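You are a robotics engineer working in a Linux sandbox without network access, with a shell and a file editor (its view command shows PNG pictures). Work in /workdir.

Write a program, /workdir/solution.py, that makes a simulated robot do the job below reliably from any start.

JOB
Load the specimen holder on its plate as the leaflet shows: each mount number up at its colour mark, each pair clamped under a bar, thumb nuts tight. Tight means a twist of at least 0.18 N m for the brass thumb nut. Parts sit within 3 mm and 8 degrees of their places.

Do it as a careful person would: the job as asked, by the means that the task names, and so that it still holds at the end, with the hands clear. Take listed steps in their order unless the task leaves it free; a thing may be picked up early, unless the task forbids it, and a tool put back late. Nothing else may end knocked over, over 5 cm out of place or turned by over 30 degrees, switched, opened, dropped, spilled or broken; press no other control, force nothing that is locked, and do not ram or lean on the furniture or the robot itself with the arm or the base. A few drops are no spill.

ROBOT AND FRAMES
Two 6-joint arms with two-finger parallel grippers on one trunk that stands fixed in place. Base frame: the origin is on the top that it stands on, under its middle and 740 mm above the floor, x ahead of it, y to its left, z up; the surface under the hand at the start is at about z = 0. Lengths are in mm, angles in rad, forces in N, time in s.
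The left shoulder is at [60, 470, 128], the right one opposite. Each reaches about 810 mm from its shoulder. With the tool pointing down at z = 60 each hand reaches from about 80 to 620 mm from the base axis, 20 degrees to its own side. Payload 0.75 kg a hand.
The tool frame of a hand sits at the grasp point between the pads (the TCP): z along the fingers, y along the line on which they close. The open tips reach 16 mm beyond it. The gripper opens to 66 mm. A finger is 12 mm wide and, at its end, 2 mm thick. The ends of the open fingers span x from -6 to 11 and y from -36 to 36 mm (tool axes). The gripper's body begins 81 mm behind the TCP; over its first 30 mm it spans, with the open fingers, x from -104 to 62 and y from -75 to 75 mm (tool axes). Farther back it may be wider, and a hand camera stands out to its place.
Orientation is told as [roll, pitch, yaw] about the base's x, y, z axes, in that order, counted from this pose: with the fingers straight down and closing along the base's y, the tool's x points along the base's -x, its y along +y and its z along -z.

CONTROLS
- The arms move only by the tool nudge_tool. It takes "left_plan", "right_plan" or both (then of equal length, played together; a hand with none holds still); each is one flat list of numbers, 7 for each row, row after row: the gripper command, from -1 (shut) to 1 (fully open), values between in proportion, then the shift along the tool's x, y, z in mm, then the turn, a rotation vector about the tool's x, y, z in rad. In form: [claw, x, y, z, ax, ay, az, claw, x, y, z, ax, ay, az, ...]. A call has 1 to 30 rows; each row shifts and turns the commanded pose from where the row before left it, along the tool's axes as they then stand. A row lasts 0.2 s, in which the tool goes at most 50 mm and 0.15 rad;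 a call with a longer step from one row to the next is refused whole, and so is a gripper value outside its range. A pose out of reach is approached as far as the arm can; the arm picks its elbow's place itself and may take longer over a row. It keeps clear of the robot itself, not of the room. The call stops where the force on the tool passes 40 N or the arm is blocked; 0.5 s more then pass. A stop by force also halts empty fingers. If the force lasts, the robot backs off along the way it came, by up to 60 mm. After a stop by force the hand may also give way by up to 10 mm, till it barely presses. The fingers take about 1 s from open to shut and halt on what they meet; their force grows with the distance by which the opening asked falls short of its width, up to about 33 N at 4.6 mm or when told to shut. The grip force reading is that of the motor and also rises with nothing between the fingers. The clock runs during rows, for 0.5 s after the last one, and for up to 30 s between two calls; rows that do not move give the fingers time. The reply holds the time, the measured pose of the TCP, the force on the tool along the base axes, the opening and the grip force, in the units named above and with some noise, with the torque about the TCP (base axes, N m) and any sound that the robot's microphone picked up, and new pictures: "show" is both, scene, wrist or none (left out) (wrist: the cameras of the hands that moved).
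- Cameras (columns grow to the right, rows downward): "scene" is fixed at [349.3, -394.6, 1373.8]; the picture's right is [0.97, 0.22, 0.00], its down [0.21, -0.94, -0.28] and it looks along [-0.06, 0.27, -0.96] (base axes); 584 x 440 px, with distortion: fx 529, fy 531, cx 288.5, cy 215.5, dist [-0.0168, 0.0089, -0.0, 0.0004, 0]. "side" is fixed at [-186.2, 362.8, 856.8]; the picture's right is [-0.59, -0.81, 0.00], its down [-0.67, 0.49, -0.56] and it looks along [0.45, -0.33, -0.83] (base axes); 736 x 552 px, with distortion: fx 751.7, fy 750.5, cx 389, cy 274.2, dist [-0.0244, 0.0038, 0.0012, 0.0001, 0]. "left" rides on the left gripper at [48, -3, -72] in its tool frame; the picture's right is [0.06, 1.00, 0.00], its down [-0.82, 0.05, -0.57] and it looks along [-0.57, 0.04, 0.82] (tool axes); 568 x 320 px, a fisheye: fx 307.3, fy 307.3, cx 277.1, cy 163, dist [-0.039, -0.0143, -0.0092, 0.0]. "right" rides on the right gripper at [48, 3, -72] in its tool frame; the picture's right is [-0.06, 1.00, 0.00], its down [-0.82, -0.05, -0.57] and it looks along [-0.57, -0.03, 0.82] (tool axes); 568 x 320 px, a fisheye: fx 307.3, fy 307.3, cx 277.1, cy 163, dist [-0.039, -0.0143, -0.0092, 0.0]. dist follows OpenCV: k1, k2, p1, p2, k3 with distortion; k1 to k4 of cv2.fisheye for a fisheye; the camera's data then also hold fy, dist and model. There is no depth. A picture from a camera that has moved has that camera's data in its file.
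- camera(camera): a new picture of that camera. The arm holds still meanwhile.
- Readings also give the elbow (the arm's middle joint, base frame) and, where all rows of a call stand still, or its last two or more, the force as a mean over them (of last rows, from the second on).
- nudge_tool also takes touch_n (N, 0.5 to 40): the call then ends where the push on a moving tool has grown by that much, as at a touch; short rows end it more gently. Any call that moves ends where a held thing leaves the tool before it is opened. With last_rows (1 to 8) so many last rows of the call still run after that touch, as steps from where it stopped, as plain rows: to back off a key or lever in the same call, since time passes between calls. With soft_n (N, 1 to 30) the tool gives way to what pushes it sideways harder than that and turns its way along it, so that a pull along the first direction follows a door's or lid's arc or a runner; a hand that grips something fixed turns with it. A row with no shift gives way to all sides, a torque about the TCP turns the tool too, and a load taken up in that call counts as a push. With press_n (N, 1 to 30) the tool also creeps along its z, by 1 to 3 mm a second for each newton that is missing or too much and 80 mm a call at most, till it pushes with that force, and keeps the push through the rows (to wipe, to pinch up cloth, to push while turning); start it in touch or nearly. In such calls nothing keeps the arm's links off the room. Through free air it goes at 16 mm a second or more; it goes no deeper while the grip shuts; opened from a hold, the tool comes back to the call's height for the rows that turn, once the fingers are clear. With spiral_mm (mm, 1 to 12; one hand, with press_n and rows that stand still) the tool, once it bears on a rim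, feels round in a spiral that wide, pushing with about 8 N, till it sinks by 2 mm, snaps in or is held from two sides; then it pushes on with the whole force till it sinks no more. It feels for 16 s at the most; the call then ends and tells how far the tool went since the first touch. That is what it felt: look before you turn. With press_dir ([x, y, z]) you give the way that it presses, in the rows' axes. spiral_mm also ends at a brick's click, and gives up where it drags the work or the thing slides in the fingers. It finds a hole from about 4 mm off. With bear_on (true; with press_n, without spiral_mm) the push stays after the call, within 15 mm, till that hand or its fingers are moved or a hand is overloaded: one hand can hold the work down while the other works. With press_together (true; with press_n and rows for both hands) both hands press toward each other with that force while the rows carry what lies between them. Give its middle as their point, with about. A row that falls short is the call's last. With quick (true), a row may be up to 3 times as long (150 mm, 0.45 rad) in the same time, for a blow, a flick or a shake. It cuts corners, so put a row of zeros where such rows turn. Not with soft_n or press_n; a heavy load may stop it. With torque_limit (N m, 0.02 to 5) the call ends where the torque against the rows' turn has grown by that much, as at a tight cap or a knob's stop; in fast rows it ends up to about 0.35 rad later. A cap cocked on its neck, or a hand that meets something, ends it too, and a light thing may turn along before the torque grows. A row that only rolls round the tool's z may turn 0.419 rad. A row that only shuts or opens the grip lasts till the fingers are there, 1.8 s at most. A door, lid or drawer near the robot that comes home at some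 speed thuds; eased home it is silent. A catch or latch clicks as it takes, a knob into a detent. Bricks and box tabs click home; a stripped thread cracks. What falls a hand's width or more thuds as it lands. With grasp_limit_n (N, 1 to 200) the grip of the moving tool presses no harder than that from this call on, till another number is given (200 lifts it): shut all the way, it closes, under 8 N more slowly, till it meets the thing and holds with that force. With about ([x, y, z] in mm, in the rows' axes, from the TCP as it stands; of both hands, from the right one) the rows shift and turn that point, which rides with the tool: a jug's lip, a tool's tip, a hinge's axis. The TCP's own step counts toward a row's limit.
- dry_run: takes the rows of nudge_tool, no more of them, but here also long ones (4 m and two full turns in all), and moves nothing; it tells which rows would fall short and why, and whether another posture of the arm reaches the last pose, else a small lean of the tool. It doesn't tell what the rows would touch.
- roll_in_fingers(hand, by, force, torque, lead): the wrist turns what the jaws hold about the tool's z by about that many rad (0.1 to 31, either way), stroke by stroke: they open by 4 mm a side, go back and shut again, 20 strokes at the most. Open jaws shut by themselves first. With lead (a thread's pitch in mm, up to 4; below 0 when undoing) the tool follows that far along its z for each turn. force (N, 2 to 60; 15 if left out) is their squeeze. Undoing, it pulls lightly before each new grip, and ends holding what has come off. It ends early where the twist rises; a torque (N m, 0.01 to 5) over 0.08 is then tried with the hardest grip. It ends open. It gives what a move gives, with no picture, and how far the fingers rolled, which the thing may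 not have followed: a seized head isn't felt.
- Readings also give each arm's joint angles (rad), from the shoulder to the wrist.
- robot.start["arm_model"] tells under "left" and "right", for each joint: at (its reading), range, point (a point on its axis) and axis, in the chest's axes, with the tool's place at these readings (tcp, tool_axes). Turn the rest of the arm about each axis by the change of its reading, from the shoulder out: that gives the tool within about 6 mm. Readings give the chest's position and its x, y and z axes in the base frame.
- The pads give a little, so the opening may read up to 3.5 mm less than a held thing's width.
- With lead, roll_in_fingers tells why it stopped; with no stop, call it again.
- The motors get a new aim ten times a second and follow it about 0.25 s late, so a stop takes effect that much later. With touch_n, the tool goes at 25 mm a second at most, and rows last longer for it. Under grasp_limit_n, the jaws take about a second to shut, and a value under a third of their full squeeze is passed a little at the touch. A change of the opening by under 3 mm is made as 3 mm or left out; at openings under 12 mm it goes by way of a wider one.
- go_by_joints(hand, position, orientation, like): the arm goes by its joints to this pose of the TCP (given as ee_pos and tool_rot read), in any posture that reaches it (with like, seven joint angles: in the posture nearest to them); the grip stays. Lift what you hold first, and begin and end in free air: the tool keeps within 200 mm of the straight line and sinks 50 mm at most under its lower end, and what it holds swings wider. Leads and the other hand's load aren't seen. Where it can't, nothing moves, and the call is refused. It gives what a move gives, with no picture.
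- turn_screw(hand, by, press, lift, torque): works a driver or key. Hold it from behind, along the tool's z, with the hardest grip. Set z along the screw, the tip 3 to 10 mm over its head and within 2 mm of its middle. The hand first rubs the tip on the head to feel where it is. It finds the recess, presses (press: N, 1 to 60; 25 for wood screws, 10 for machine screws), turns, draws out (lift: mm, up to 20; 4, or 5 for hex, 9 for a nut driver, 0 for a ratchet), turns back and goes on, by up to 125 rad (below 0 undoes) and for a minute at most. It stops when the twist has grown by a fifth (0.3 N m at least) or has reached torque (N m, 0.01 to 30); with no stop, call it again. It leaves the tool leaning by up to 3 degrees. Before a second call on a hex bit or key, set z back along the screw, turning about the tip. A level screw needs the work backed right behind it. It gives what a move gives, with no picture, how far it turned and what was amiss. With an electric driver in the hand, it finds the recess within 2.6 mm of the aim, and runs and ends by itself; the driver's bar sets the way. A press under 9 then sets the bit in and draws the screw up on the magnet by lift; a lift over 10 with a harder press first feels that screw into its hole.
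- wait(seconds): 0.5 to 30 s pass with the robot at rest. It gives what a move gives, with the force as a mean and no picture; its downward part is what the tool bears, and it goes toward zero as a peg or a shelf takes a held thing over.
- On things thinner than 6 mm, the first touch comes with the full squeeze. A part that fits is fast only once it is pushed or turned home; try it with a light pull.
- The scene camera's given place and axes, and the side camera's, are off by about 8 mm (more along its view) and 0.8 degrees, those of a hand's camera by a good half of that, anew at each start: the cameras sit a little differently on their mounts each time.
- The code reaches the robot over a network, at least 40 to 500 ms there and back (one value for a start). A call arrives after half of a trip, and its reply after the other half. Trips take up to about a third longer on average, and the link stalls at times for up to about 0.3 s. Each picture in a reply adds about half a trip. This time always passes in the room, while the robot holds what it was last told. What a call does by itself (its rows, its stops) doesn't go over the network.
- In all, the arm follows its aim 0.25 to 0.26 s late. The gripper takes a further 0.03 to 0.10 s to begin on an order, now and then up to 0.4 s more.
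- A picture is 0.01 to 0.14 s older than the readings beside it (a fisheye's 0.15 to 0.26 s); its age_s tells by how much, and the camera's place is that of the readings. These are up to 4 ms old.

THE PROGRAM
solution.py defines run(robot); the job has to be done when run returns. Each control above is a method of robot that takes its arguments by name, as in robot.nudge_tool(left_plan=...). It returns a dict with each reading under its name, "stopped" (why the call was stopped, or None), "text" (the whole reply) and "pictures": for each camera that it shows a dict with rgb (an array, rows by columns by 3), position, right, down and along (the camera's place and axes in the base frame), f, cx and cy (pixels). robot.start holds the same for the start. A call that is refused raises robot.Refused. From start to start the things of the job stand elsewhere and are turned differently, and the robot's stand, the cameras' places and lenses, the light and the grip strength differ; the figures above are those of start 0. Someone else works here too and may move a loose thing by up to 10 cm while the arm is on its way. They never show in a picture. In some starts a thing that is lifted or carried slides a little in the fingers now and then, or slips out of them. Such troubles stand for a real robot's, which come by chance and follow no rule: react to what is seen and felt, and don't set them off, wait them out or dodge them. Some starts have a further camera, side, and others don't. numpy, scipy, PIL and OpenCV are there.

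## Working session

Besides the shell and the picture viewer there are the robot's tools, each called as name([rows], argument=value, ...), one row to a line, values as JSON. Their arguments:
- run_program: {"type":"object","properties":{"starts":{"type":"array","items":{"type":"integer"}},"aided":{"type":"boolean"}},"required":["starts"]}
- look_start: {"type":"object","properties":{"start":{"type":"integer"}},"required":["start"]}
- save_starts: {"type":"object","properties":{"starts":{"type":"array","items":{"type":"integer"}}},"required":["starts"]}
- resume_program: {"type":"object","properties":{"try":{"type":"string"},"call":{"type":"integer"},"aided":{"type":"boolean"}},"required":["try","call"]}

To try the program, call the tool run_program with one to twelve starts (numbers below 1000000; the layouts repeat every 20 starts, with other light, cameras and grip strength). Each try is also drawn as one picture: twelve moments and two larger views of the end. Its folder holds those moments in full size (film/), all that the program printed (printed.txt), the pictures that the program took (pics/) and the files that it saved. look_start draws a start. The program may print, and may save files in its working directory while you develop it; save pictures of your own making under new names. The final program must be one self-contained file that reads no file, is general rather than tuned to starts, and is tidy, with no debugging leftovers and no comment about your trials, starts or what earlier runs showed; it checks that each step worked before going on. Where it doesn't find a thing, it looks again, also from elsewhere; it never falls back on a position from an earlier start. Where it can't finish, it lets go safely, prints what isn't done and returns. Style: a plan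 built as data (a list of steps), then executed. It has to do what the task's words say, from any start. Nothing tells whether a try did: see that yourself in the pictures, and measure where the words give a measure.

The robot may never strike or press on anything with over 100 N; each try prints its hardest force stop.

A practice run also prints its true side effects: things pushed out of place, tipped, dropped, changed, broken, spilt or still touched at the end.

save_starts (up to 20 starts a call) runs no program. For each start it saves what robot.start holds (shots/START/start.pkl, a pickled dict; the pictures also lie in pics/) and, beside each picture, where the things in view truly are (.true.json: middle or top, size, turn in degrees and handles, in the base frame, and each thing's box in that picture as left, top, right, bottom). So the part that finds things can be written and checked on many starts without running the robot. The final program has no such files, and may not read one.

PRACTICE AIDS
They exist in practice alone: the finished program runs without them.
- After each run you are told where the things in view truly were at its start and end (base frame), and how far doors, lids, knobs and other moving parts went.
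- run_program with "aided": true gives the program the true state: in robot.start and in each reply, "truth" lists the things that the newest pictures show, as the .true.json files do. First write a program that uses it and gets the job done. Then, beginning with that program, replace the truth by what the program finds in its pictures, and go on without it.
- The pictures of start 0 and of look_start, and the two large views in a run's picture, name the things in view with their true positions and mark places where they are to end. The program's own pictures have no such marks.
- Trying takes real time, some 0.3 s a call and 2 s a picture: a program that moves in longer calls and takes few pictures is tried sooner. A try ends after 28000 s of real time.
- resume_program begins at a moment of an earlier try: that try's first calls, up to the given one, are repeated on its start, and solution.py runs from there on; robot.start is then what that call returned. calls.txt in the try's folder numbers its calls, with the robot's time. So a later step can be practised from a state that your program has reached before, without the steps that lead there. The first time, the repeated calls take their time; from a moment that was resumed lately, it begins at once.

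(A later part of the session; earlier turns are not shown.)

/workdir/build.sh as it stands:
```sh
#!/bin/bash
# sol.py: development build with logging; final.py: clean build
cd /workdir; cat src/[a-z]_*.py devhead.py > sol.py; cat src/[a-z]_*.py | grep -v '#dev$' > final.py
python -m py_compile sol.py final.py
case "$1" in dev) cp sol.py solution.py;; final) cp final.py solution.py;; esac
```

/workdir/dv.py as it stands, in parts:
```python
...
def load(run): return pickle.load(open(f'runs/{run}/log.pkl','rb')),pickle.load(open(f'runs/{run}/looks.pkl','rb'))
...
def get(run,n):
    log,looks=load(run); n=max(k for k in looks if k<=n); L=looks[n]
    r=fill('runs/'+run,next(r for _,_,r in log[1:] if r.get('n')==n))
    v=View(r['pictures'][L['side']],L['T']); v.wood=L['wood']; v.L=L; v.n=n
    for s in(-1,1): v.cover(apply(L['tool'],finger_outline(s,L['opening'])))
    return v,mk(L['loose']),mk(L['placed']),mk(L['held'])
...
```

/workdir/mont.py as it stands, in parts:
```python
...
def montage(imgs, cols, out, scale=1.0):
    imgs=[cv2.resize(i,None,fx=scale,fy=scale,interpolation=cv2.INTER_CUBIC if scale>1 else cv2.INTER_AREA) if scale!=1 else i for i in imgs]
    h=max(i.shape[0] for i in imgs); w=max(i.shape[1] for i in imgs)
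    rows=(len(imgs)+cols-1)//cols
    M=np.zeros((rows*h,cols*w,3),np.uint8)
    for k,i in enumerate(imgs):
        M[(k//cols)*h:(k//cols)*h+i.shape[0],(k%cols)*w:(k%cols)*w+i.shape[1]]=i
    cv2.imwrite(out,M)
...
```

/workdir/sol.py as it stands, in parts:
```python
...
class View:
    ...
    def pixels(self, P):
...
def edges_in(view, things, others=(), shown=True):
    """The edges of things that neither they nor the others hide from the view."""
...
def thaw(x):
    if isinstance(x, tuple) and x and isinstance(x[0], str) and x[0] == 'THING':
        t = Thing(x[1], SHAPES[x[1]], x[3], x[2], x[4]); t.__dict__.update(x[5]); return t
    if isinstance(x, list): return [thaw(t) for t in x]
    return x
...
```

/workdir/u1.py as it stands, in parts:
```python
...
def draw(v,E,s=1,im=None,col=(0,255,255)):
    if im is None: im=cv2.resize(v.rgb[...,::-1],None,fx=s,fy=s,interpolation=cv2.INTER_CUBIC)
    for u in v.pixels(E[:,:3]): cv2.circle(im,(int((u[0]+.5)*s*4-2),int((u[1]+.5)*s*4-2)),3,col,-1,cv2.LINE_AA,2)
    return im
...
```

run_program(starts=[0,1,2,4,5,6,7,8,9,10], aided=true)

```text
start 0: the program ran to its end; ended at 426 s after 231 calls; force stops 1, the hardest at 40 N; side effects: none; picture: runs/019_start0/film.png
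truly, at the start (base frame, mm): six-place holder disc middle [320.0, 160.0, 41.0], turned -90.0 degrees; red bolt section mount middle [254.0, -186.0, 23.0], turned -54.0 degrees; red bolt section mount middle [424.0, -277.0, 23.0], turned 18.0 degrees; mount clamp bar middle [265.0, 300.0, 25.0], turned -90.0 degrees; green bolt section mount middle [357.0, -225.0, 23.0], turned -34.0 degrees; green bolt section mount middle [248.0, -335.0, 23.0], turned -45.0 degrees; mount clamp bar middle [320.0, 300.0, 25.0], turned -90.0 degrees; black bolt section mount middle [380.0, -165.0, 23.0], turned 109.0 degrees; black bolt section mount middle [270.0, -235.0, 23.0], turned -90.0 degrees; mount clamp bar middle [375.0, 300.0, 25.0], turned -90.0 degrees; brass thumb nut middle [231.0, -418.0, 20.0], turned -14.0 degrees; brass thumb nut middle [320.0, -365.0, 20.0], turned -90.0 degrees; brass thumb nut middle [419.0, -410.0, 20.0], turned -91.0 degrees; loading plate middle [320.0, -35.0, 26.0], turned -90.0 degrees; specimen holder work board middle [310.0, -35.0, 10.0], turned -90.0 degrees; specimen holder leaflet middle [545.0, -35.0, 133.0], turned -90.0 degrees
truly, at the end (base frame, mm): six-place holder disc middle [320.0, -35.0, 45.0], turned -90.0 degrees; red bolt section mount middle [281.0, -58.0, 38.0], turned -54.0 degrees; red bolt section mount middle [281.0, -12.0, 38.0], turned 49.0 degrees; mount clamp bar middle [281.0, -35.0, 54.0], turned -90.0 degrees; green bolt section mount middle [320.0, -80.0, 38.0], turned -76.0 degrees; green bolt section mount middle [360.0, -58.0, 38.0], turned -60.0 degrees; mount clamp bar middle [209.0, 45.0, 17.0], turned -90.0 degrees; black bolt section mount middle [321.0, 10.0, 38.0], turned 65.0 degrees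; black bolt section mount middle [360.0, -12.0, 38.0], turned -24.0 degrees; mount clamp bar middle [212.0, 43.0, 27.0], turned -89.0 degrees; brass thumb nut middle [231.0, -418.0, 20.0], turned -14.0 degrees; brass thumb nut middle [320.0, -365.0, 20.0], turned -90.0 degrees; brass thumb nut middle [419.0, -410.0, 20.0], turned -91.0 degrees; loading plate middle [320.0, -35.0, 26.0], turned -90.0 degrees; specimen holder work board middle [310.0, -35.0, 10.0], turned -90.0 degrees; specimen holder leaflet middle [545.0, -35.0, 133.0], turned -90.0 degrees
  [212] nudge_tool stopped: stopped in row 1 (left hand): the force on the tool passed its limit at 40 N (the readings are from after the stop); the commanded pose is now the measured one []
bar over the green pair: the left arm was stopped (stopped in row 1 (left hand): the force on the tool passed its limit at 40 N (the readings are from after the stop); the commanded pose is now the measured one)
bar over the green pair: no hand can move it
shifted(arm.tool, Z * 40), pace=10)
    ~~~~~~~~^^^^^^^^^^^^^^^^^^^^^^^^^^^^^^^^^^^^
  File "solution.py", line 737, in move
    self.drive(self.path(goals, pace), min(0.5 + far / 200, 1) if trust is None else trust)
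               ~~~~~~~~~^^^^^^^^^^^^^
  File "solution.py", line 689, in path
    raise Trouble(f'the {self.side} arm does not reach')
<run_path>.Trouble: the left arm does not reach

start 1: the program ran to its end; ended at 506 s after 256 calls; force stops 0; side effects: carrier knob0 is still touched; picture: runs/019_start1/film.png
truly, at the start (base frame, mm): six-place holder disc middle [320.0, 260.0, 41.0], turned -90.0 degrees; red bolt section mount middle [301.0, -57.0, 23.0], turned -46.0 degrees; red bolt section mount middle [363.0, -214.0, 23.0], turned 38.0 degrees; mount clamp bar middle [265.0, 400.0, 25.0], turned -90.0 degrees; green bolt section mount middle [360.0, -135.0, 23.0], turned -90.0 degrees; green bolt section mount middle [251.0, -192.0, 23.0], turned 7.0 degrees; mount clamp bar middle [320.0, 400.0, 25.0], turned -90.0 degrees; black bolt section mount middle [366.0, -86.0, 23.0], turned -108.0 degrees; black bolt section mount middle [270.0, -135.0, 23.0], turned -90.0 degrees; mount clamp bar middle [375.0, 400.0, 25.0], turned -90.0 degrees; brass thumb nut middle [260.0, -265.0, 20.0], turned -90.0 degrees; brass thumb nut middle [337.0, -284.0, 20.0], turned -55.0 degrees; brass thumb nut middle [426.0, -271.0, 20.0], turned 126.0 degrees; orange cloth middle [279.0, -432.0, 22.0], its own corners [[346.0, -405.0, 17.0], [326.0, -517.0, 22.0], [333.0, -461.0, 52.0], [242.0, -346.0, 1.0]], 22% lying open
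truly, at the end (base frame, mm): six-place holder disc middle [320.0, 65.0, 46.0], turned -91.0 degrees; red bolt section mount middle [281.0, 87.0, 39.0], turned -48.0 degrees; red bolt section mount middle [281.0, 43.0, 39.0], turned 67.0 degrees; mount clamp bar middle [281.0, 65.0, 55.0], turned -90.0 degrees; green bolt section mount middle [319.0, 20.0, 39.0], turned -142.0 degrees; green bolt section mount middle [359.0, 43.0, 38.0], turned 12.0 degrees; mount clamp bar middle [339.0, 31.0, 54.0], turned 30.0 degrees; black bolt section mount middle [359.0, 87.0, 38.0], turned -109.0 degrees; black bolt section mount middle [320.0, 110.0, 38.0], turned 153.0 degrees; mount clamp bar middle [340.0, 99.0, 54.0], turned -30.0 degrees; brass thumb nut middle [281.0, 66.0, 71.0], turned -165.0 degrees; brass thumb nut middle [337.0, -284.0, 20.0], turned -55.0 degrees; brass thumb nut middle [426.0, -271.0, 20.0], turned 126.0 degrees; loading plate middle [320.0, 65.0, 26.0], turned -90.0 degrees; specimen holder work board middle [310.0, 65.0, 10.0], turned -90.0 degrees; specimen holder leaflet middle [545.0, 65.0, 133.0], turned -90.0 degrees
elf.put_in(self.fetch(step), step)
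    ~~~~~~~~~~~^^^^^^^^^^^^^^^^^^^^^^^^
  File "solution.py", line 1499, in put_in
    self.screw_down(arm, goal, 5.0)
    ~~~~~~~~~~~~~~~^^^^^^^^^^^^^^^^
  File "solution.py", line 1480, in screw_down
    free += [arm.twist] * (twists[-1] < SEATED)
            ~~~~~~~~~~~~^~~~~~~~~~~~~~~~~~~~~~~
TypeError: can't multiply sequence by non-int of type 'numpy.bool'

start 2: the program ran to its end; ended at 579 s after 261 calls; force stops 0; side effects: carrier knob0 is still touched; picture: runs/019_start2/film.png
truly, at the start (base frame, mm): six-place holder disc middle [320.0, 160.0, 41.0], turned -90.0 degrees; red bolt section mount middle [255.0, -179.0, 23.0], turned 81.0 degrees; red bolt section mount middle [407.0, -284.0, 23.0], turned -54.0 degrees; mount clamp bar middle [265.0, 300.0, 25.0], turned -90.0 degrees; green bolt section mount middle [405.0, -206.0, 23.0], turned 85.0 degrees; green bolt section mount middle [305.0, -290.0, 23.0], turned -103.0 degrees; mount clamp bar middle [320.0, 300.0, 25.0], turned -90.0 degrees; black bolt section mount middle [360.0, -175.0, 23.0], turned -90.0 degrees; black bolt section mount middle [270.0, -235.0, 23.0], turned -90.0 degrees; mount clamp bar middle [375.0, 300.0, 25.0], turned -90.0 degrees; brass thumb nut middle [267.0, -377.0, 20.0], turned 158.0 degrees; brass thumb nut middle [331.0, -418.0, 20.0], turned -153.0 degrees; brass thumb nut middle [378.0, -424.0, 20.0], turned 177.0 degrees; loading plate middle [320.0, -35.0, 26.0], turned -90.0 degrees; specimen holder work board middle [310.0, -35.0, 10.0], turned -90.0 degrees; specimen holder leaflet middle [545.0, -35.0, 133.0], turned -90.0 degrees
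truly, at the end (base frame, mm): six-place holder disc middle [320.0, -35.0, 45.0], turned -90.0 degrees; red bolt section mount middle [281.0, -13.0, 38.0], turned 96.0 degrees; red bolt section mount middle [281.0, -58.0, 38.0], turned -9.0 degrees; mount clamp bar middle [281.0, -35.0, 54.0], turned -90.0 degrees; green bolt section mount middle [359.0, -57.0, 38.0], turned 70.0 degrees; green bolt section mount middle [321.0, -80.0, 38.0], turned -133.0 degrees; mount clamp bar middle [340.0, -69.0, 54.0], turned -150.0 degrees; black bolt section mount middle [320.0, 10.0, 38.0], turned -129.0 degrees; black bolt section mount middle [359.0, -13.0, 38.0], turned -10.0 degrees; mount clamp bar middle [340.0, -2.0, 54.0], turned -29.0 degrees; brass thumb nut middle [281.0, -35.0, 71.0], turned 76.0 degrees; brass thumb nut middle [331.0, -418.0, 20.0], turned -153.0 degrees; brass thumb nut middle [378.0, -424.0, 20.0], turned 177.0 degrees; loading plate middle [320.0, -35.0, 26.0], turned -90.0 degrees; specimen holder work board middle [310.0, -35.0, 10.0], turned -90.0 degrees; specimen holder leaflet middle [545.0, -35.0, 133.0], turned -90.0 degrees
elf.put_in(self.fetch(step), step)
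    ~~~~~~~~~~~^^^^^^^^^^^^^^^^^^^^^^^^
  File "solution.py", line 1499, in put_in
    self.screw_down(arm, goal, 5.0)
    ~~~~~~~~~~~~~~~^^^^^^^^^^^^^^^^
  File "solution.py", line 1480, in screw_down
    free += [arm.twist] * (twists[-1] < SEATED)
            ~~~~~~~~~~~~^~~~~~~~~~~~~~~~~~~~~~~
TypeError: can't multiply sequence by non-int of type 'numpy.bool'

start 4: the program ran to its end; ended at 422 s after 239 calls; force stops 0; side effects: none; picture: runs/019_start4/film.png
truly, at the start (base frame, mm): six-place holder disc middle [320.0, 160.0, 41.0], turned -90.0 degrees; red bolt section mount middle [278.0, -160.0, 23.0], turned -18.0 degrees; red bolt section mount middle [414.0, -265.0, 23.0], turned 159.0 degrees; mount clamp bar middle [265.0, 300.0, 25.0], turned -90.0 degrees; green bolt section mount middle [360.0, -235.0, 23.0], turned -90.0 degrees; green bolt section mount middle [249.0, -306.0, 23.0], turned 144.0 degrees; mount clamp bar middle [320.0, 300.0, 25.0], turned -90.0 degrees; black bolt section mount middle [374.0, -189.0, 23.0], turned 73.0 degrees; black bolt section mount middle [270.0, -235.0, 23.0], turned -90.0 degrees; mount clamp bar middle [375.0, 300.0, 25.0], turned -90.0 degrees; brass thumb nut middle [249.0, -412.0, 20.0], turned 134.0 degrees; brass thumb nut middle [300.0, -368.0, 20.0], turned 171.0 degrees; brass thumb nut middle [370.0, -403.0, 20.0], turned 12.0 degrees; orange cloth middle [279.0, -532.0, 22.0], its own corners [[346.0, -505.0, 17.0], [326.0, -617.0, 22.0], [333.0, -561.0, 52.0], [242.0, -446.0, 1.0]], 22% lying open
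truly, at the end (base frame, mm): six-place holder disc middle [321.0, -39.0, 45.0], turned -90.0 degrees; red bolt section mount middle [282.0, -16.0, 38.0], turned 27.0 degrees; red bolt section mount middle [282.0, -61.0, 38.0], turned -170.0 degrees; mount clamp bar middle [282.0, -39.0, 54.0], turned -90.0 degrees; green bolt section mount middle [361.0, -61.0, 38.0], turned -113.0 degrees; green bolt section mount middle [322.0, -83.0, 38.0], turned 98.0 degrees; mount clamp bar middle [341.0, -72.0, 54.0], turned -150.0 degrees; black bolt section mount middle [360.0, -16.0, 38.0], turned 146.0 degrees; black bolt section mount middle [321.0, 7.0, 38.0], turned -153.0 degrees; mount clamp bar middle [376.0, 296.0, 25.0], turned -90.0 degrees; brass thumb nut middle [250.0, -416.0, 20.0], turned 134.0 degrees; brass thumb nut middle [301.0, -372.0, 20.0], turned 171.0 degrees; brass thumb nut middle [371.0, -407.0, 20.0], turned 12.0 degrees; loading plate middle [321.0, -39.0, 26.0], turned -90.0 degrees; specimen holder work board middle [311.0, -39.0, 10.0], turned -90.0 degrees; specimen holder leaflet middle [545.0, -35.0, 133.0], turned -90.0 degrees
bar over the black pair: no hand can move it
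bar over the black pair: no hand can move it
bar over the black pair: no hand can move it

start 5: the program ran to its end; ended at 469 s after 246 calls; force stops 0; side effects: carrier knob2 is still touched; picture: runs/019_start5/film.png
truly, at the start (base frame, mm): six-place holder disc middle [320.0, 160.0, 41.0], turned -90.0 degrees; red bolt section mount middle [270.0, -175.0, 23.0], turned -90.0 degrees; red bolt section mount middle [360.0, -295.0, 23.0], turned -90.0 degrees; mount clamp bar middle [265.0, 300.0, 25.0], turned -90.0 degrees; green bolt section mount middle [360.0, -235.0, 23.0], turned -90.0 degrees; green bolt section mount middle [251.0, -287.0, 23.0], turned -24.0 degrees; mount clamp bar middle [320.0, 300.0, 25.0], turned -90.0 degrees; black bolt section mount middle [412.0, -173.0, 23.0], turned -158.0 degrees; black bolt section mount middle [270.0, -235.0, 23.0], turned -90.0 degrees; mount clamp bar middle [375.0, 300.0, 25.0], turned -90.0 degrees; brass thumb nut middle [285.0, -361.0, 20.0], turned 71.0 degrees; brass thumb nut middle [336.0, -416.0, 20.0], turned 94.0 degrees; brass thumb nut middle [408.0, -320.0, 20.0], turned -90.0 degrees; loading plate middle [320.0, -35.0, 26.0], turned -90.0 degrees; specimen holder work board middle [310.0, -35.0, 10.0], turned -90.0 degrees; specimen holder leaflet middle [545.0, -35.0, 133.0], turned -90.0 degrees
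truly, at the end (base frame, mm): six-place holder disc middle [320.0, -36.0, 45.0], turned -90.0 degrees; red bolt section mount middle [281.0, -58.0, 38.0], turned -86.0 degrees; red bolt section mount middle [281.0, -13.0, 38.0], turned -61.0 degrees; mount clamp bar middle [281.0, -36.0, 54.0], turned -90.0 degrees; green bolt section mount middle [320.0, -80.0, 38.0], turned -122.0 degrees; green bolt section mount middle [359.0, -58.0, 38.0], turned -5.0 degrees; mount clamp bar middle [340.0, -69.0, 54.0], turned -150.0 degrees; black bolt section mount middle [321.0, 10.0, 38.0], turned 130.0 degrees; black bolt section mount middle [359.0, -13.0, 38.0], turned -15.0 degrees; mount clamp bar middle [340.0, -2.0, 54.0], turned -29.0 degrees; brass thumb nut middle [285.0, -361.0, 20.0], turned 71.0 degrees; brass thumb nut middle [336.0, -416.0, 20.0], turned 94.0 degrees; brass thumb nut middle [281.0, -36.0, 71.0], turned -166.0 degrees; loading plate middle [320.0, -35.0, 26.0], turned -90.0 degrees; specimen holder work board middle [310.0, -35.0, 10.0], turned -90.0 degrees; specimen holder leaflet middle [545.0, -35.0, 133.0], turned -90.0 degrees
elf.put_in(self.fetch(step), step)
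    ~~~~~~~~~~~^^^^^^^^^^^^^^^^^^^^^^^^
  File "solution.py", line 1499, in put_in
    self.screw_down(arm, goal, 5.0)
    ~~~~~~~~~~~~~~~^^^^^^^^^^^^^^^^
  File "solution.py", line 1480, in screw_down
    free += [arm.twist] * (twists[-1] < SEATED)
            ~~~~~~~~~~~~^~~~~~~~~~~~~~~~~~~~~~~
TypeError: can't multiply sequence by non-int of type 'numpy.bool'

start 6: the program ran to its end; ended at 525 s after 259 calls; force stops 0; side effects: carrier knob0 is still touched; picture: runs/019_start6/film.png
truly, at the start (base frame, mm): six-place holder disc middle [320.0, 160.0, 41.0], turned -90.0 degrees; red bolt section mount middle [247.0, -169.0, 23.0], turned -116.0 degrees; red bolt section mount middle [409.0, -270.0, 23.0], turned 109.0 degrees; mount clamp bar middle [265.0, 300.0, 25.0], turned -90.0 degrees; green bolt section mount middle [360.0, -235.0, 23.0], turned -90.0 degrees; green bolt section mount middle [270.0, -295.0, 23.0], turned -90.0 degrees; mount clamp bar middle [320.0, 300.0, 25.0], turned -90.0 degrees; black bolt section mount middle [360.0, -175.0, 23.0], turned -90.0 degrees; black bolt section mount middle [270.0, -235.0, 23.0], turned -90.0 degrees; mount clamp bar middle [375.0, 300.0, 25.0], turned -90.0 degrees; brass thumb nut middle [301.0, -377.0, 20.0], turned 51.0 degrees; brass thumb nut middle [317.0, -316.0, 20.0], turned 104.0 degrees; brass thumb nut middle [407.0, -351.0, 20.0], turned -147.0 degrees; loading plate middle [320.0, -35.0, 26.0], turned -90.0 degrees; specimen holder work board middle [310.0, -35.0, 10.0], turned -90.0 degrees; specimen holder leaflet middle [545.0, -35.0, 133.0], turned -90.0 degrees
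truly, at the end (base frame, mm): six-place holder disc middle [320.0, -35.0, 45.0], turned -90.0 degrees; red bolt section mount middle [281.0, -58.0, 38.0], turned -115.0 degrees; red bolt section mount middle [281.0, -13.0, 38.0], turned -176.0 degrees; mount clamp bar middle [281.0, -34.0, 54.0], turned -89.0 degrees; green bolt section mount middle [359.0, -58.0, 38.0], turned -28.0 degrees; green bolt section mount middle [320.0, -80.0, 38.0], turned -133.0 degrees; mount clamp bar middle [340.0, -69.0, 54.0], turned -150.0 degrees; black bolt section mount middle [359.0, -13.0, 38.0], turned -130.0 degrees; black bolt section mount middle [320.0, 10.0, 38.0], turned -148.0 degrees; mount clamp bar middle [340.0, -2.0, 54.0], turned -30.0 degrees; brass thumb nut middle [281.0, -35.0, 71.0], turned -26.0 degrees; brass thumb nut middle [317.0, -316.0, 20.0], turned 104.0 degrees; brass thumb nut middle [407.0, -351.0, 20.0], turned -147.0 degrees; loading plate middle [320.0, -35.0, 26.0], turned -90.0 degrees; specimen holder work board middle [310.0, -35.0, 10.0], turned -90.0 degrees; specimen holder leaflet middle [545.0, -35.0, 133.0], turned -90.0 degrees
elf.put_in(self.fetch(step), step)
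    ~~~~~~~~~~~^^^^^^^^^^^^^^^^^^^^^^^^
  File "solution.py", line 1499, in put_in
    self.screw_down(arm, goal, 5.0)
    ~~~~~~~~~~~~~~~^^^^^^^^^^^^^^^^
  File "solution.py", line 1480, in screw_down
    free += [arm.twist] * (twists[-1] < SEATED)
            ~~~~~~~~~~~~^~~~~~~~~~~~~~~~~~~~~~~
TypeError: can't multiply sequence by non-int of type 'numpy.bool'

start 7: the program ran to its end; ended at 535 s after 248 calls; force stops 0; side effects: carrier knob0 is still touched; picture: runs/019_start7/film.png
truly, at the start (base frame, mm): six-place holder disc middle [320.0, 160.0, 41.0], turned -90.0 degrees; red bolt section mount middle [291.0, -167.0, 23.0], turned -126.0 degrees; red bolt section mount middle [360.0, -295.0, 23.0], turned -90.0 degrees; mount clamp bar middle [265.0, 300.0, 25.0], turned -90.0 degrees; green bolt section mount middle [386.0, -244.0, 23.0], turned -117.0 degrees; green bolt section mount middle [300.0, -323.0, 23.0], turned 140.0 degrees; mount clamp bar middle [320.0, 300.0, 25.0], turned -90.0 degrees; black bolt section mount middle [346.0, -157.0, 23.0], turned -122.0 degrees; black bolt section mount middle [270.0, -235.0, 23.0], turned -90.0 degrees; mount clamp bar middle [375.0, 300.0, 25.0], turned -90.0 degrees; brass thumb nut middle [215.0, -360.0, 20.0], turned 92.0 degrees; brass thumb nut middle [331.0, -398.0, 20.0], turned 155.0 degrees; brass thumb nut middle [388.0, -387.0, 20.0], turned -78.0 degrees; loading plate middle [320.0, -35.0, 26.0], turned -90.0 degrees; specimen holder work board middle [310.0, -35.0, 10.0], turned -90.0 degrees; specimen holder leaflet middle [545.0, -35.0, 133.0], turned -90.0 degrees
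truly, at the end (base frame, mm): six-place holder disc middle [320.0, -36.0, 45.0], turned -90.0 degrees; red bolt section mount middle [281.0, -58.0, 38.0], turned -123.0 degrees; red bolt section mount middle [281.0, -14.0, 38.0], turned -14.0 degrees; mount clamp bar middle [281.0, -36.0, 54.0], turned -90.0 degrees; green bolt section mount middle [359.0, -58.0, 38.0], turned -89.0 degrees; green bolt section mount middle [319.0, -80.0, 38.0], turned 103.0 degrees; mount clamp bar middle [340.0, -69.0, 54.0], turned -150.0 degrees; black bolt section mount middle [359.0, -14.0, 38.0], turned -168.0 degrees; black bolt section mount middle [319.0, 9.0, 38.0], turned -140.0 degrees; mount clamp bar middle [339.0, -2.0, 54.0], turned -30.0 degrees; brass thumb nut middle [281.0, -36.0, 71.0], turned -5.0 degrees; brass thumb nut middle [331.0, -398.0, 20.0], turned 155.0 degrees; brass thumb nut middle [388.0, -387.0, 20.0], turned -78.0 degrees; loading plate middle [320.0, -35.0, 26.0], turned -90.0 degrees; specimen holder work board middle [310.0, -35.0, 10.0], turned -90.0 degrees; specimen holder leaflet middle [545.0, -35.0, 133.0], turned -90.0 degrees
elf.put_in(self.fetch(step), step)
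    ~~~~~~~~~~~^^^^^^^^^^^^^^^^^^^^^^^^
  File "solution.py", line 1499, in put_in
    self.screw_down(arm, goal, 5.0)
    ~~~~~~~~~~~~~~~^^^^^^^^^^^^^^^^
  File "solution.py", line 1480, in screw_down
    free += [arm.twist] * (twists[-1] < SEATED)
            ~~~~~~~~~~~~^~~~~~~~~~~~~~~~~~~~~~~
TypeError: can't multiply sequence by non-int of type 'numpy.bool'

start 8: the program ran to its end; ended at 489 s after 253 calls; force stops 0; side effects: carrier knob0 is still touched; picture: runs/019_start8/film.png
truly, at the start (base frame, mm): six-place holder disc middle [320.0, 160.0, 41.0], turned -90.0 degrees; red bolt section mount middle [253.0, -149.0, 23.0], turned -156.0 degrees; red bolt section mount middle [383.0, -318.0, 23.0], turned -179.0 degrees; mount clamp bar middle [265.0, 300.0, 25.0], turned -90.0 degrees; green bolt section mount middle [400.0, -230.0, 23.0], turned -131.0 degrees; green bolt section mount middle [270.0, -295.0, 23.0], turned -90.0 degrees; mount clamp bar middle [320.0, 300.0, 25.0], turned -90.0 degrees; black bolt section mount middle [402.0, -175.0, 23.0], turned -111.0 degrees; black bolt section mount middle [287.0, -236.0, 23.0], turned 22.0 degrees; mount clamp bar middle [375.0, 300.0, 25.0], turned -90.0 degrees; brass thumb nut middle [208.0, -335.0, 20.0], turned -74.0 degrees; brass thumb nut middle [330.0, -402.0, 20.0], turned 124.0 degrees; brass thumb nut middle [398.0, -407.0, 20.0], turned 106.0 degrees; loading plate middle [320.0, -35.0, 26.0], turned -90.0 degrees; specimen holder work board middle [310.0, -35.0, 10.0], turned -90.0 degrees; specimen holder leaflet middle [545.0, -35.0, 133.0], turned -90.0 degrees
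truly, at the end (base frame, mm): six-place holder disc middle [320.0, -35.0, 45.0], turned -90.0 degrees; red bolt section mount middle [282.0, -12.0, 38.0], turned -150.0 degrees; red bolt section mount middle [281.0, -57.0, 38.0], turned -150.0 degrees; mount clamp bar middle [282.0, -34.0, 54.0], turned -90.0 degrees; green bolt section mount middle [360.0, -57.0, 38.0], turned -86.0 degrees; green bolt section mount middle [320.0, -79.0, 38.0], turned -134.0 degrees; mount clamp bar middle [340.0, -68.0, 54.0], turned -150.0 degrees; black bolt section mount middle [320.0, 10.0, 38.0], turned -173.0 degrees; black bolt section mount middle [360.0, -12.0, 38.0], turned 94.0 degrees; mount clamp bar middle [340.0, -2.0, 54.0], turned -30.0 degrees; brass thumb nut middle [281.0, -35.0, 71.0], turned -176.0 degrees; brass thumb nut middle [330.0, -402.0, 20.0], turned 124.0 degrees; brass thumb nut middle [398.0, -407.0, 20.0], turned 107.0 degrees; loading plate middle [320.0, -35.0, 26.0], turned -90.0 degrees; specimen holder work board middle [310.0, -35.0, 10.0], turned -90.0 degrees; specimen holder leaflet middle [545.0, -35.0, 133.0], turned -90.0 degrees
elf.put_in(self.fetch(step), step)
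    ~~~~~~~~~~~^^^^^^^^^^^^^^^^^^^^^^^^
  File "solution.py", line 1499, in put_in
    self.screw_down(arm, goal, 5.0)
    ~~~~~~~~~~~~~~~^^^^^^^^^^^^^^^^
  File "solution.py", line 1480, in screw_down
    free += [arm.twist] * (twists[-1] < SEATED)
            ~~~~~~~~~~~~^~~~~~~~~~~~~~~~~~~~~~~
TypeError: can't multiply sequence by non-int of type 'numpy.bool'

start 9: the program ran to its end; ended at 497 s after 270 calls; force stops 0; side effects: carrier knob0 is still touched; picture: runs/019_start9/film.png
truly, at the start (base frame, mm): six-place holder disc middle [320.0, 160.0, 41.0], turned -90.0 degrees; red bolt section mount middle [270.0, -175.0, 23.0], turned -90.0 degrees; red bolt section mount middle [362.0, -282.0, 23.0], turned -177.0 degrees; mount clamp bar middle [265.0, 300.0, 25.0], turned -90.0 degrees; green bolt section mount middle [360.0, -235.0, 23.0], turned -90.0 degrees; green bolt section mount middle [267.0, -306.0, 23.0], turned -123.0 degrees; mount clamp bar middle [320.0, 300.0, 25.0], turned -90.0 degrees; black bolt section mount middle [387.0, -162.0, 23.0], turned 14.0 degrees; black bolt section mount middle [270.0, -235.0, 23.0], turned -90.0 degrees; mount clamp bar middle [375.0, 300.0, 25.0], turned -90.0 degrees; brass thumb nut middle [222.0, -403.0, 20.0], turned -176.0 degrees; brass thumb nut middle [305.0, -384.0, 20.0], turned -148.0 degrees; brass thumb nut middle [382.0, -335.0, 20.0], turned -55.0 degrees; loading plate middle [320.0, -35.0, 26.0], turned -90.0 degrees; specimen holder work board middle [310.0, -35.0, 10.0], turned -90.0 degrees; specimen holder leaflet middle [545.0, -35.0, 133.0], turned -90.0 degrees
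truly, at the end (base frame, mm): six-place holder disc middle [320.0, -35.0, 46.0], turned -90.0 degrees; red bolt section mount middle [281.0, -12.0, 39.0], turned -89.0 degrees; red bolt section mount middle [281.0, -57.0, 38.0], turned -156.0 degrees; mount clamp bar middle [281.0, -34.0, 55.0], turned -91.0 degrees; green bolt section mount middle [320.0, -80.0, 38.0], turned -138.0 degrees; green bolt section mount middle [358.0, -58.0, 38.0], turned -109.0 degrees; mount clamp bar middle [339.0, -68.0, 54.0], turned -151.0 degrees; black bolt section mount middle [320.0, 11.0, 39.0], turned -45.0 degrees; black bolt section mount middle [359.0, -13.0, 38.0], turned -19.0 degrees; mount clamp bar middle [340.0, -2.0, 55.0], turned -30.0 degrees; brass thumb nut middle [281.0, -35.0, 71.0], turned 102.0 degrees; brass thumb nut middle [303.0, -384.0, 20.0], turned -144.0 degrees; brass thumb nut middle [382.0, -335.0, 20.0], turned -55.0 degrees; loading plate middle [320.0, -35.0, 26.0], turned -90.0 degrees; specimen holder work board middle [310.0, -35.0, 10.0], turned -90.0 degrees; specimen holder leaflet middle [545.0, -35.0, 133.0], turned -90.0 degrees
  [246] nudge_tool stopped: stopped in row 5 (right hand): the held thing left the tool; the commanded pose is now the measured one []
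nut tight on the red pair: the right arm was stopped (stopped in row 5 (right hand): the held thing left the tool; the commanded pose is now the measured one)
elf.put_in(self.fetch(step), step)
    ~~~~~~~~~~~^^^^^^^^^^^^^^^^^^^^^^^^
  File "solution.py", line 1499, in put_in
    self.screw_down(arm, goal, 5.0)
    ~~~~~~~~~~~~~~~^^^^^^^^^^^^^^^^
  File "solution.py", line 1480, in screw_down
    free += [arm.twist] * (twists[-1] < SEATED)
            ~~~~~~~~~~~~^~~~~~~~~~~~~~~~~~~~~~~
TypeError: can't multiply sequence by non-int of type 'numpy.bool'

start 10: the program ran to its end; ended at 492 s after 258 calls; force stops 0; side effects: carrier knob0 is still touched; picture: runs/019_start10/film.png
truly, at the start (base frame, mm): six-place holder disc middle [320.0, 160.0, 41.0], turned -90.0 degrees; red bolt section mount middle [270.0, -175.0, 23.0], turned -90.0 degrees; red bolt section mount middle [390.0, -304.0, 23.0], turned -50.0 degrees; mount clamp bar middle [265.0, 300.0, 25.0], turned -90.0 degrees; green bolt section mount middle [396.0, -226.0, 23.0], turned -162.0 degrees; green bolt section mount middle [270.0, -295.0, 23.0], turned -90.0 degrees; mount clamp bar middle [320.0, 300.0, 25.0], turned -90.0 degrees; black bolt section mount middle [360.0, -175.0, 23.0], turned -90.0 degrees; black bolt section mount middle [270.0, -235.0, 23.0], turned -90.0 degrees; mount clamp bar middle [375.0, 300.0, 25.0], turned -90.0 degrees; brass thumb nut middle [260.0, -365.0, 20.0], turned -90.0 degrees; brass thumb nut middle [292.0, -408.0, 20.0], turned -10.0 degrees; brass thumb nut middle [406.0, -426.0, 20.0], turned 3.0 degrees; loading plate middle [320.0, -35.0, 26.0], turned -90.0 degrees; specimen holder work board middle [310.0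, -35.0, 10.0], turned -90.0 degrees; specimen holder leaflet middle [545.0, -35.0, 133.0], turned -90.0 degrees
truly, at the end (base frame, mm): six-place holder disc middle [320.0, -36.0, 45.0], turned -90.0 degrees; red bolt section mount middle [282.0, -59.0, 38.0], turned -73.0 degrees; red bolt section mount middle [282.0, -13.0, 38.0], turned -20.0 degrees; mount clamp bar middle [282.0, -36.0, 54.0], turned -90.0 degrees; green bolt section mount middle [321.0, -81.0, 38.0], turned 168.0 degrees; green bolt section mount middle [360.0, -58.0, 38.0], turned -70.0 degrees; mount clamp bar middle [340.0, -69.0, 54.0], turned -150.0 degrees; black bolt section mount middle [320.0, 10.0, 38.0], turned -128.0 degrees; black bolt section mount middle [359.0, -13.0, 38.0], turned -20.0 degrees; mount clamp bar middle [340.0, -2.0, 54.0], turned -30.0 degrees; brass thumb nut middle [281.0, -36.0, 71.0], turned -174.0 degrees; brass thumb nut middle [292.0, -408.0, 20.0], turned -10.0 degrees; brass thumb nut middle [406.0, -426.0, 20.0], turned 3.0 degrees; loading plate middle [320.0, -35.0, 26.0], turned -90.0 degrees; specimen holder work board middle [310.0, -35.0, 10.0], turned -90.0 degrees; specimen holder leaflet middle [545.0, -35.0, 133.0], turned -90.0 degrees
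elf.put_in(self.fetch(step), step)
    ~~~~~~~~~~~^^^^^^^^^^^^^^^^^^^^^^^^
  File "solution.py", line 1499, in put_in
    self.screw_down(arm, goal, 5.0)
    ~~~~~~~~~~~~~~~^^^^^^^^^^^^^^^^
  File "solution.py", line 1480, in screw_down
    free += [arm.twist] * (twists[-1] < SEATED)
            ~~~~~~~~~~~~^~~~~~~~~~~~~~~~~~~~~~~
TypeError: can't multiply sequence by non-int of type 'numpy.bool'
```

```bash
cd /workdir && cat > lg.sh <<'E'
#!/bin/bash
# lg.sh RUN FROM TO : log lines between two call numbers
awk -v a=$2 -v b=$3 '{n=substr($1,2)+0; if ($1 !~ /^\[/ || (n>=a && n<=b)) print}' runs/$1/out.txt | grep '^\[' | cut -c1-${4:-170} | sed 's/array//g; s/  */ /g'
E
chmod +x lg.sh; ./lg.sh 019_start0 188 231; echo; ./lg.sh 019_start4 205 239
```

```text
[190 343] look left 63 0.95 [2.93 0.84 0.78] [ 0.1 1.01 -0.3 ]
[190 343] placed bar over the red pair 52 0.66 [-0.05 -0.8 -1.37] [-0.01 0.11 -0.22] ('true', ([-39., 0., 54.]), -90.0, 0)
[190 343] STEP bar over the green pair
[190 343] MARK
[190 343] choose left [ -0.35 335.42 25.07] 0 [-111. 80. 17.]
[192 347] look left 26 1.0 [ 0.07 0.11 -0.29] [ 0.1 -0.02 -0.04]
[192 347] pick bar black [ -0.19 334.95 25.08] 0.72 change [ 0.16 -0.47 0.01] [-0. -0. -0.13] ('true', ([ 0., 335., 25.]), -90.0, 0)
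[194 351] at [ 0.19 0.02 -1.03]
[195 352] gripped 15.5 32.7
[197 357] loose [ 0.23 0.31 -2.1 ] [-0.04 2.79 -0.21] ('true-hold', ([ 0.43, 0.26, -0.58]), 1)
[197 357] held [0.73, 0.72] [-0.34 0.31 -0.53] [-0.07 1.05 -0.12] at [-0.11 0.32 11.7 ]
[197 357] look left 47 0.98 [-0.03 0. -0.72] [ 0.04 -0.01 -0.17]
[199 360] set down [-0.72 0.55 -0.77]
[202 364] look left 85 0.94 [-1.11 0.41 -1.25] [-0.15 -0.37 -0.06]
[202 364] forget bar black [-111. 80. 17.] 0.5
[202 364] choose left [ 55.19 335.06 25.01] 0 [-111. 80. 17.]
[204 368] look left 9 1.0 [-0.15 0. -0.08] [ 0.03 0.03 -0.05]
[204 368] pick bar black [ 54.75 334.95 25.09] 0.74 change [-0.44 -0.11 0.08] [-0. -0. -0.16] ('true', ([ 55., 335., 25.]), -90.0, 0)
[206 372] at [ 0.57 0.52 -0.21]
[207 374] gripped 15.5 33.1
[209 379] loose [ 0.35 0.27 -1.84] [-0.08 2.66 0.13] ('true-hold', ([0.79, 0.43, 0.05]), 1)
[209 379] held [0.66, 0.58] [ 0.35 0.48 -0.18] [ 0.27 -0.57 0.65] at [ 0.51 0.48 12.19]
[209 379] look left 54 1.0 [-0.34 0.45 -0.44] [-0. -0.08 -0.16]
[211 383] set down [-2.94 1.63 -9.65]
[212 384] TROUBLE the left arm was stopped (stopped in row 1 (left hand): the force on the tool passed its limit at 40 N (the readings are from after the stop); the comma
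[216 397] look right 47 1.0 [ 0. -0.36 -0.22] [ 0.06 -0.03 -0.01]
[218 400] look right 57 1.0 [-0.34 -0.44 -0.06] [ 0.09 -0.09 0.01]
[220 403] look right 67 1.0 [-0.58 -0.9 0.05] [ 0.11 -0.1 0.03]
[222 406] look right 158 0.91 [ 0.92 -0.26 0.47] [ 0.11 0.1 -0.13]
[225 418] look left 51 1.0 [ 0.18 0.41 -0.09] [-0.05 -0.01 0.03]
[227 420] look left 61 1.0 [-0.03 0.05 0.11] [0.03 0.02 0.05]
[229 423] look left 71 1.0 [-0.19 0.14 -0.25] [-0.04 0.04 0.04]
[231 426] look left 166 0.92 [ 0.21 -0.06 0.81] [-0.15 0.15 0.08]
[231 426] found bar black [120.56 34.95 21.63] 63 0.67
[231 426] TROUBLE no hand can move it None
[231 426] Traceback (most recent call last):
[231 426] END cpu 41

[206 358] at [ 0.57 -0.07 0.35]
[207 359] gripped 15.5 27.8
[209 364] loose [ 0.32 -0. -0.89] [ 0. 2.56 -0.22] ('true-hold', ([ 0.05, -0.45, 0.35]), 1)
[209 364] held [0.85, 0.82] [ 0.29 0. -0.19] [ 0.04 0.91 -0.23] at [ 1.1 0.01 12.17]
[209 364] look left 55 0.95 [-0.6 -0.14 0.54] [-0.07 0.04 -0.12]
[211 366] set down [-0.87 -0.58 -0.41]
[214 370] look left 79 0.88 [-0.74 -0.33 -0.51] [ 0.12 -0.05 -0.13]
[214 370] choose right [-110.15 80.78 16.98] 0 None
[217 382] look right 42 0.67 [-1.09 0.17 -0.7 ] [ 0.05 -0.08 -0.05]
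[217 382] pick bar black [-110.26 81.51 17.06] 0.87 change [-0.11 0.73 0.09] [-0. -0. 0.13] ('true', ([-110., 81., 17.]), -90.0, 0)
[219 385] at [-0.73 -0.3 0.03]
[220 386] gripped 15.5 28.5
[222 392] loose [-0.31 -0.2 -0.61] [-0.11 1.49 -0.16] ('true-hold', ([ 0.22, -0.78, 0.33]), 1)
[222 392] held [0.94, 0.87] [-0.39 -0.19 -0.31] [-0.12 0.93 -0.16] at [-0.32 -0.19 11.24]
[222 392] look right 46 0.92 [-0.52 3.04 -0.87] [0.46 0.1 0.09]
[222 392] host 82 0.66 [ 1. -2.83 -1.96] [0.49 0.18 0.36]
[225 394] loose [ 0.3 -0.01 -0.48] [-0.13 0.47 0.08] ('true-hold', ([ 0.65, -0.11, 0.55]), 1)
[225 394] held [0.93, 0.87] [ 0.17 0. -0.23] [-0.29 0.25 0.05] at [-0.16 -0.18 11.01]
[225 394] look right 44 0.92 [-0.33 2.91 -0.79] [0.47 0.09 0.11]
[225 394] host 75 0.65 [ 0.93 -2.37 -2.49] [0.65 0.23 0.3 ]
[226 395] lower 25 [ 0.47 -0.09 26.06] [0.19 0.02 0.15] [0.8, 2.1, -0.2]
[227 396] lower 22.5 [ 0.81 -0.66 22.8 ] [-0.11 -0.13 0.15] [-0.7, 0.6, 0.7]
[228 397] lower 20.5 [-0.71 0.32 21.29] [-0.15 -0.05 -0.48] [0.2, 0.8, 0.3]
[229 399] lower 12 [ 0.46 -0.86 11.39] [ 0.05 -0.18 -0.08] [0.9, -0.2, 0.9]
[230 400] lower -4 [ 0.46 -0.43 2.99] [ 0.28 -0.38 0.02] [-2.1, -4.0, 16.5]
[231 404] wiggled 2 [ 0.67 -0.3 2.89] [-2.2, -4.2, 16.0]
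[232 408] wiggled 3.5 [ 0.85 -0.19 2.68] [-3.4, -5.1, 12.6]
[233 412] wiggled 5 [1.23 0.37 2.16] [-0.6, -1.2, 15.0]
[236 415] look right 55 0.87 [-0.26 2.78 -0.77] [0.38 0.05 0.18]
[236 415] placed bar over the green pair 64 0.81 [ 0.27 -0.63 2.33] [ 1.18 -1.78 0.11] ('true', ([ 21., -37., 54.]), -150.0, 0)
[236 415] STEP bar over the black pair
[236 415] MARK
[236 415] TROUBLE no hand can move it None
[237 418] TROUBLE no hand can move it None
[238 420] TROUBLE no hand can move it None
[239 422] END cpu 44
```

```bash
cd /workdir && ./lg.sh 019_start9 240 270; grep -h "first\|regrip" runs/019_start*/out.txt | cut -c1-170; grep -h gripped runs/019_start*/out.txt | awk '{print int($NF)}' | sort | uniq -c
```

```text
[242 444] look right 27 1.0 [-0.06 -0.21 -0.02] [-0.02 0.02 -0.01]
[242 444] pick nut brass [ -14.38 -348.99 19.53] 0.86 change [-0.01 0.13 -0.03] [-0. 0. 0.] ('true', ([ -15., -349., 20.]), -148.0, 0)
[244 447] at [ 0.02 -0.8 0.07]
[245 449] gripped 24.6 33.1
[246 450] TROUBLE the right arm was stopped (stopped in row 5 (right hand): the held thing left the tool; the commanded pose is now the measured one) ('nut', ([ -14.
[248 454] choose right [ -98.27 -367.91 19.53] 0 None
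[250 457] look right 31 1.0 [-0.37 -0.34 -0.03] [-0.05 0.05 -0.06]
[250 457] pick nut brass [ -97.24 -367.13 19.5 ] 0.86 change [ 1.04 0.78 -0.03] [0. 0. 1.14] ('true', ([ -98., -368., 20.]), -176.0, 0)
[253 462] at [-0.14 0.79 0.44]
[254 464] gripped 24.6 32.9
[257 474] loose [0.58 0.04 0.57] [-0.02 2.15 0. ] ('true-hold', ([-0.05, 0.57, 1.64]), 1)
[257 474] held [0.91, 0.83] [0.71 0.06 0.26] [-0.09 1.65 -0.01] at [ 1.62 0.07 13.31]
[257 474] look right 80 0.86 [ 0.18 -1.21 0.31] [ 0.25 -0.02 -0.13]
[257 474] host 104 0.95 [0.34 0.28 0.65] [-0.24 0.12 0.51]
[258 476] lower 15 [-0.47 -0.2 14.4 ] [-0.02 -0.02 0.04] [-2.2, -4.2, -0.4]
[259 478] lower 12.5 [-0.25 -0. 11.8 ] [ 0.06 -0.11 0.04] [-2.0, -2.1, -0.4]
[260 479] lower 10.5 [-0.7 -0.89 10.42] [-0.26 0.06 0.04] [-1.7, -4.1, -1.4]
[261 480] lower 9.5 [-0.5 -0.55 10.41] [-0.1 0.06 0.04] [-0.2, -0.3, -0.2]
[262 481] lower 4.5 [0.42 0.63 5.8 ] [-0.02 -0.02 0.04] [-1.6, -0.8, 8.3]
[263 484] first 5.801922188984193 [0.25 1.04 4.41] [0.5, 0.0, 8.3] 0.029226726894970037 ('true', ([-38., 1., 72.]), 62.0, 0)
[268 492] regrip [ 0.21 -0.1 -1.07]
[270 497] Traceback (most recent call last):
[270 497] END cpu 39
[251 495]    first 5.297976065366768 [0.27 0.22 3.89] [-0.7, 1.3, 3.4] 0.05744339492802708 ('true', array([-39.,  -1.,  72.]), 155.0, 0)
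[254 501]    regrip [ 0.47  0.25 -0.55]
[251 479]    first 5.499381501540739 [0.42 1.2  4.5 ] [-2.9, -6.4, 7.5] -0.015341457877557797 ('true', array([-39.,   0.,  72.]), 144.0, 0)
[256 487]    regrip [ 0.46 -0.15  0.46]
[256 566]    first 4.937200632044565 [-0.53 -0.12  4.41] [0.4, 0.4, 6.7] 0.027683116510009934 ('true', array([-39.,   0.,  72.]), 34.0, 0)
[259 573]    regrip [ 0.29 -0.49  0.72]
[241 458]    first 5.335334097969309 [0.3  0.57 4.41] [-1.3, -3.2, 4.8] 0.08122158852331929 ('true', array([-39.,   0.,  72.]), 154.0, 0)
[244 464]    regrip [ 0.36 -0.62 -1.3 ]
[240 490]    first 5.564926785246385 [0.3  1.18 5.24] [0.3, 1.6, 2.5] -0.009758475890208751 ('true', array([-39.,  -1.,  72.]), -66.0, 0)
[254 514]    first 5.648282016905156 [0.17 0.14 5.  ] [0.4, 4.1, 2.1] 0.02188298493137612 ('true', array([-39.,  -1.,  72.]), -67.0, 0)
[257 520]    regrip [-0.77 -0.88  0.39]
[243 523]    first 5.398147881757623 [-0.12  1.05  4.23] [-1.1, -3.3, 6.4] 0.022555765430220292 ('true', array([-39.,   0.,  72.]), -46.0, 0)
[246 529]    regrip [-0.26 -0.24  0.48]
[246 475]    first 4.716593022396069 [0.47 0.24 3.61] [-1.6, -3.2, 4.9] 0.05027037358939182 ('true', array([-39.,   0.,  72.]), 143.0, 0)
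[251 484]    regrip [ 0.34 -0.26  0.96]
[263 484]    first 5.801922188984193 [0.25 1.04 4.41] [0.5, 0.0, 8.3] 0.029226726894970037 ('true', array([-38.,   1.,  72.]), 62.0, 0)
[268 492]    regrip [ 0.21 -0.1  -1.07]
      6 22
      6 23
      6 25
      6 26
     14 27
      8 28
     36 32
     35 33
```

```bash
cd /workdir && for d in runs/019_start*; do echo -n "$d: "; grep -h gripped $d/out.txt | head -1 | awk '{print $NF}'; done; cat > shift.py <<'E'
import sys,pickle,numpy as np
for run in sys.argv[1:]:
    log=pickle.load(open(f'runs/{run}/log.pkl','rb')); last=None; out=[]
    for name,k,r in log[1:]:
        b=[t for t in r.get('truth',[]) if 'loading plate' in t['name']]
        if b:
            c=np.array(b[0]['centre'][:2])
            if last is not None and np.abs(c-last).max()>=1: out.append((r['n'],(c-last).tolist()))
            last=c
    F=[(round(float(np.linalg.norm(r[s+'_ft_force']))),r['n']) for _,_,r in log[1:] for s in('left','right') if s+'_ft_force' in r]
    print(run,out,'maxF',sorted(F)[-3:])
E
python shift.py $(ls runs | grep ^019); python - <<'E'
from dv import *
ims=[]
for n in (192,202,204,209):
    v,lo,pl,he=get('019_start0',n); b=thaw(v.L['before']['job']['loose'])
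    t=min([t for t in b+he if t.kind=='bar'],key=lambda t:np.linalg.norm(t.p-v.eye))
    im=draw(v,edges_in(v,[t]),2); u=v.pixels(t.p)*2; x0=int(np.clip(u[0]-250,0,1136-500)); ims.append(im[100:,x0:x0+500])
montage(ims,4,'v/m.png')
E
```

```text
runs/019_start0: 33.4
runs/019_start1: 33.0
runs/019_start10: 26.2
runs/019_start2: 22.7
runs/019_start4: 27.9
runs/019_start5: 33.6
runs/019_start6: 33.1
runs/019_start7: 32.8
runs/019_start8: 27.7
runs/019_start9: 32.8
019_start0 [] maxF [(13, 187), (15, 210), (25, 211)]
019_start1 [] maxF [(10, 69), (10, 163), (10, 229)]
019_start10 [] maxF [(12, 76), (12, 111), (12, 188)]
019_start2 [] maxF [(10, 240), (14, 223), (19, 110)]
019_start4 [(188, [1.0, -4.0])] maxF [(15, 233), (17, 230), (17, 231)]
019_start5 [(54, [0.0, -1.0]), (73, [0.0, 1.0])] maxF [(12, 110), (12, 209), (13, 91)]
019_start6 [] maxF [(12, 206), (13, 71), (13, 106)]
019_start7 [] maxF [(11, 227), (13, 108), (14, 88)]
019_start8 [] maxF [(10, 214), (12, 128), (12, 183)]
019_start9 [] maxF [(10, 203), (10, 220), (18, 219)]
```

View /workdir/v/m.png

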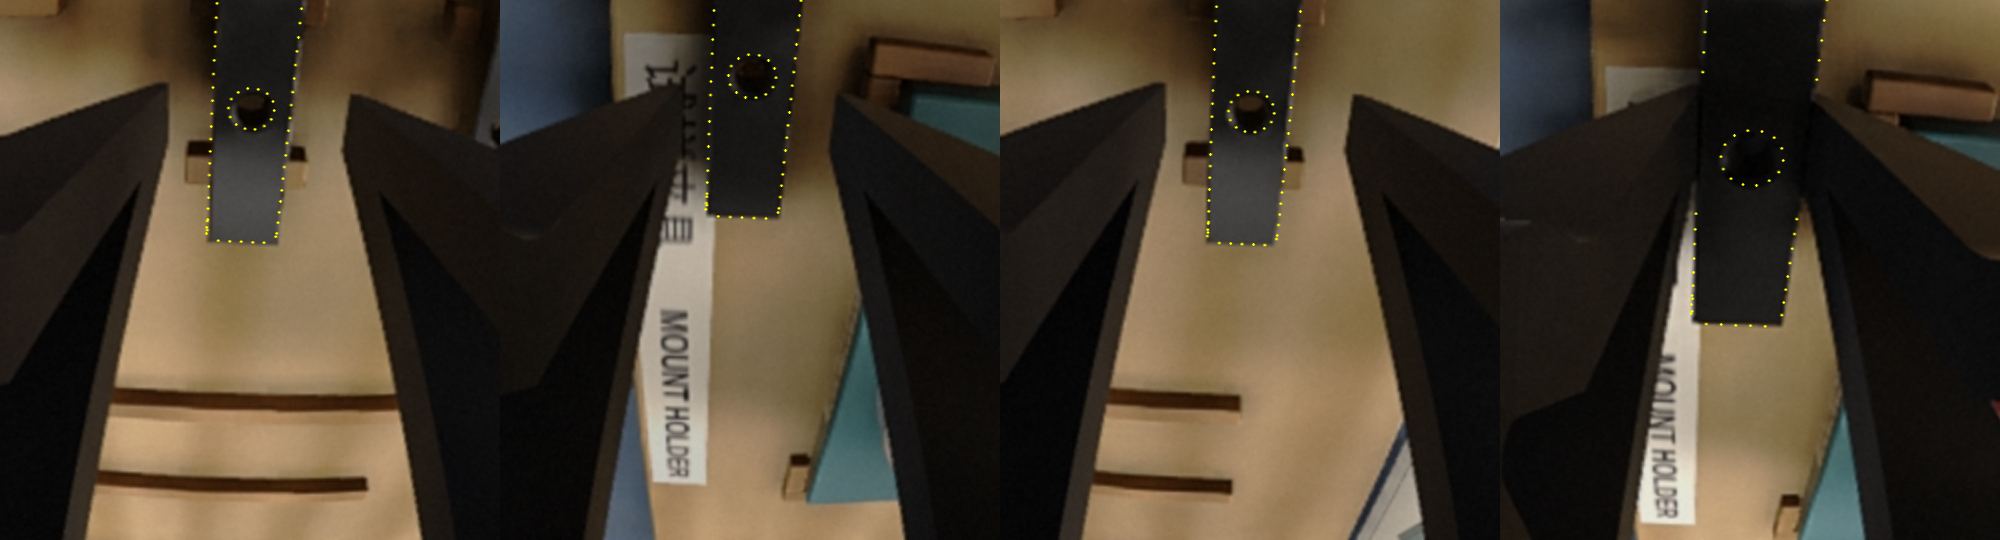

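```bash
cd /workdir && sed -i 's/free += \[arm.twist\] \* (twists\[-1\] < SEATED)/free += [arm.twist] if twists[-1] < SEATED else []/' src/f_job.py && ./build.sh dev && grep -B1 MARK runs/019_start2/out.txt | tail -2; n=$(grep MARK runs/019_start2/out.txt | tail -1 | sed 's/\[\([0-9]*\).*/\1/'); echo 019_start2 $n | tee resume.txt
```

```text
[243 534] STEP nut tight on the red pair
[243 534] MARK
019_start2 243
```

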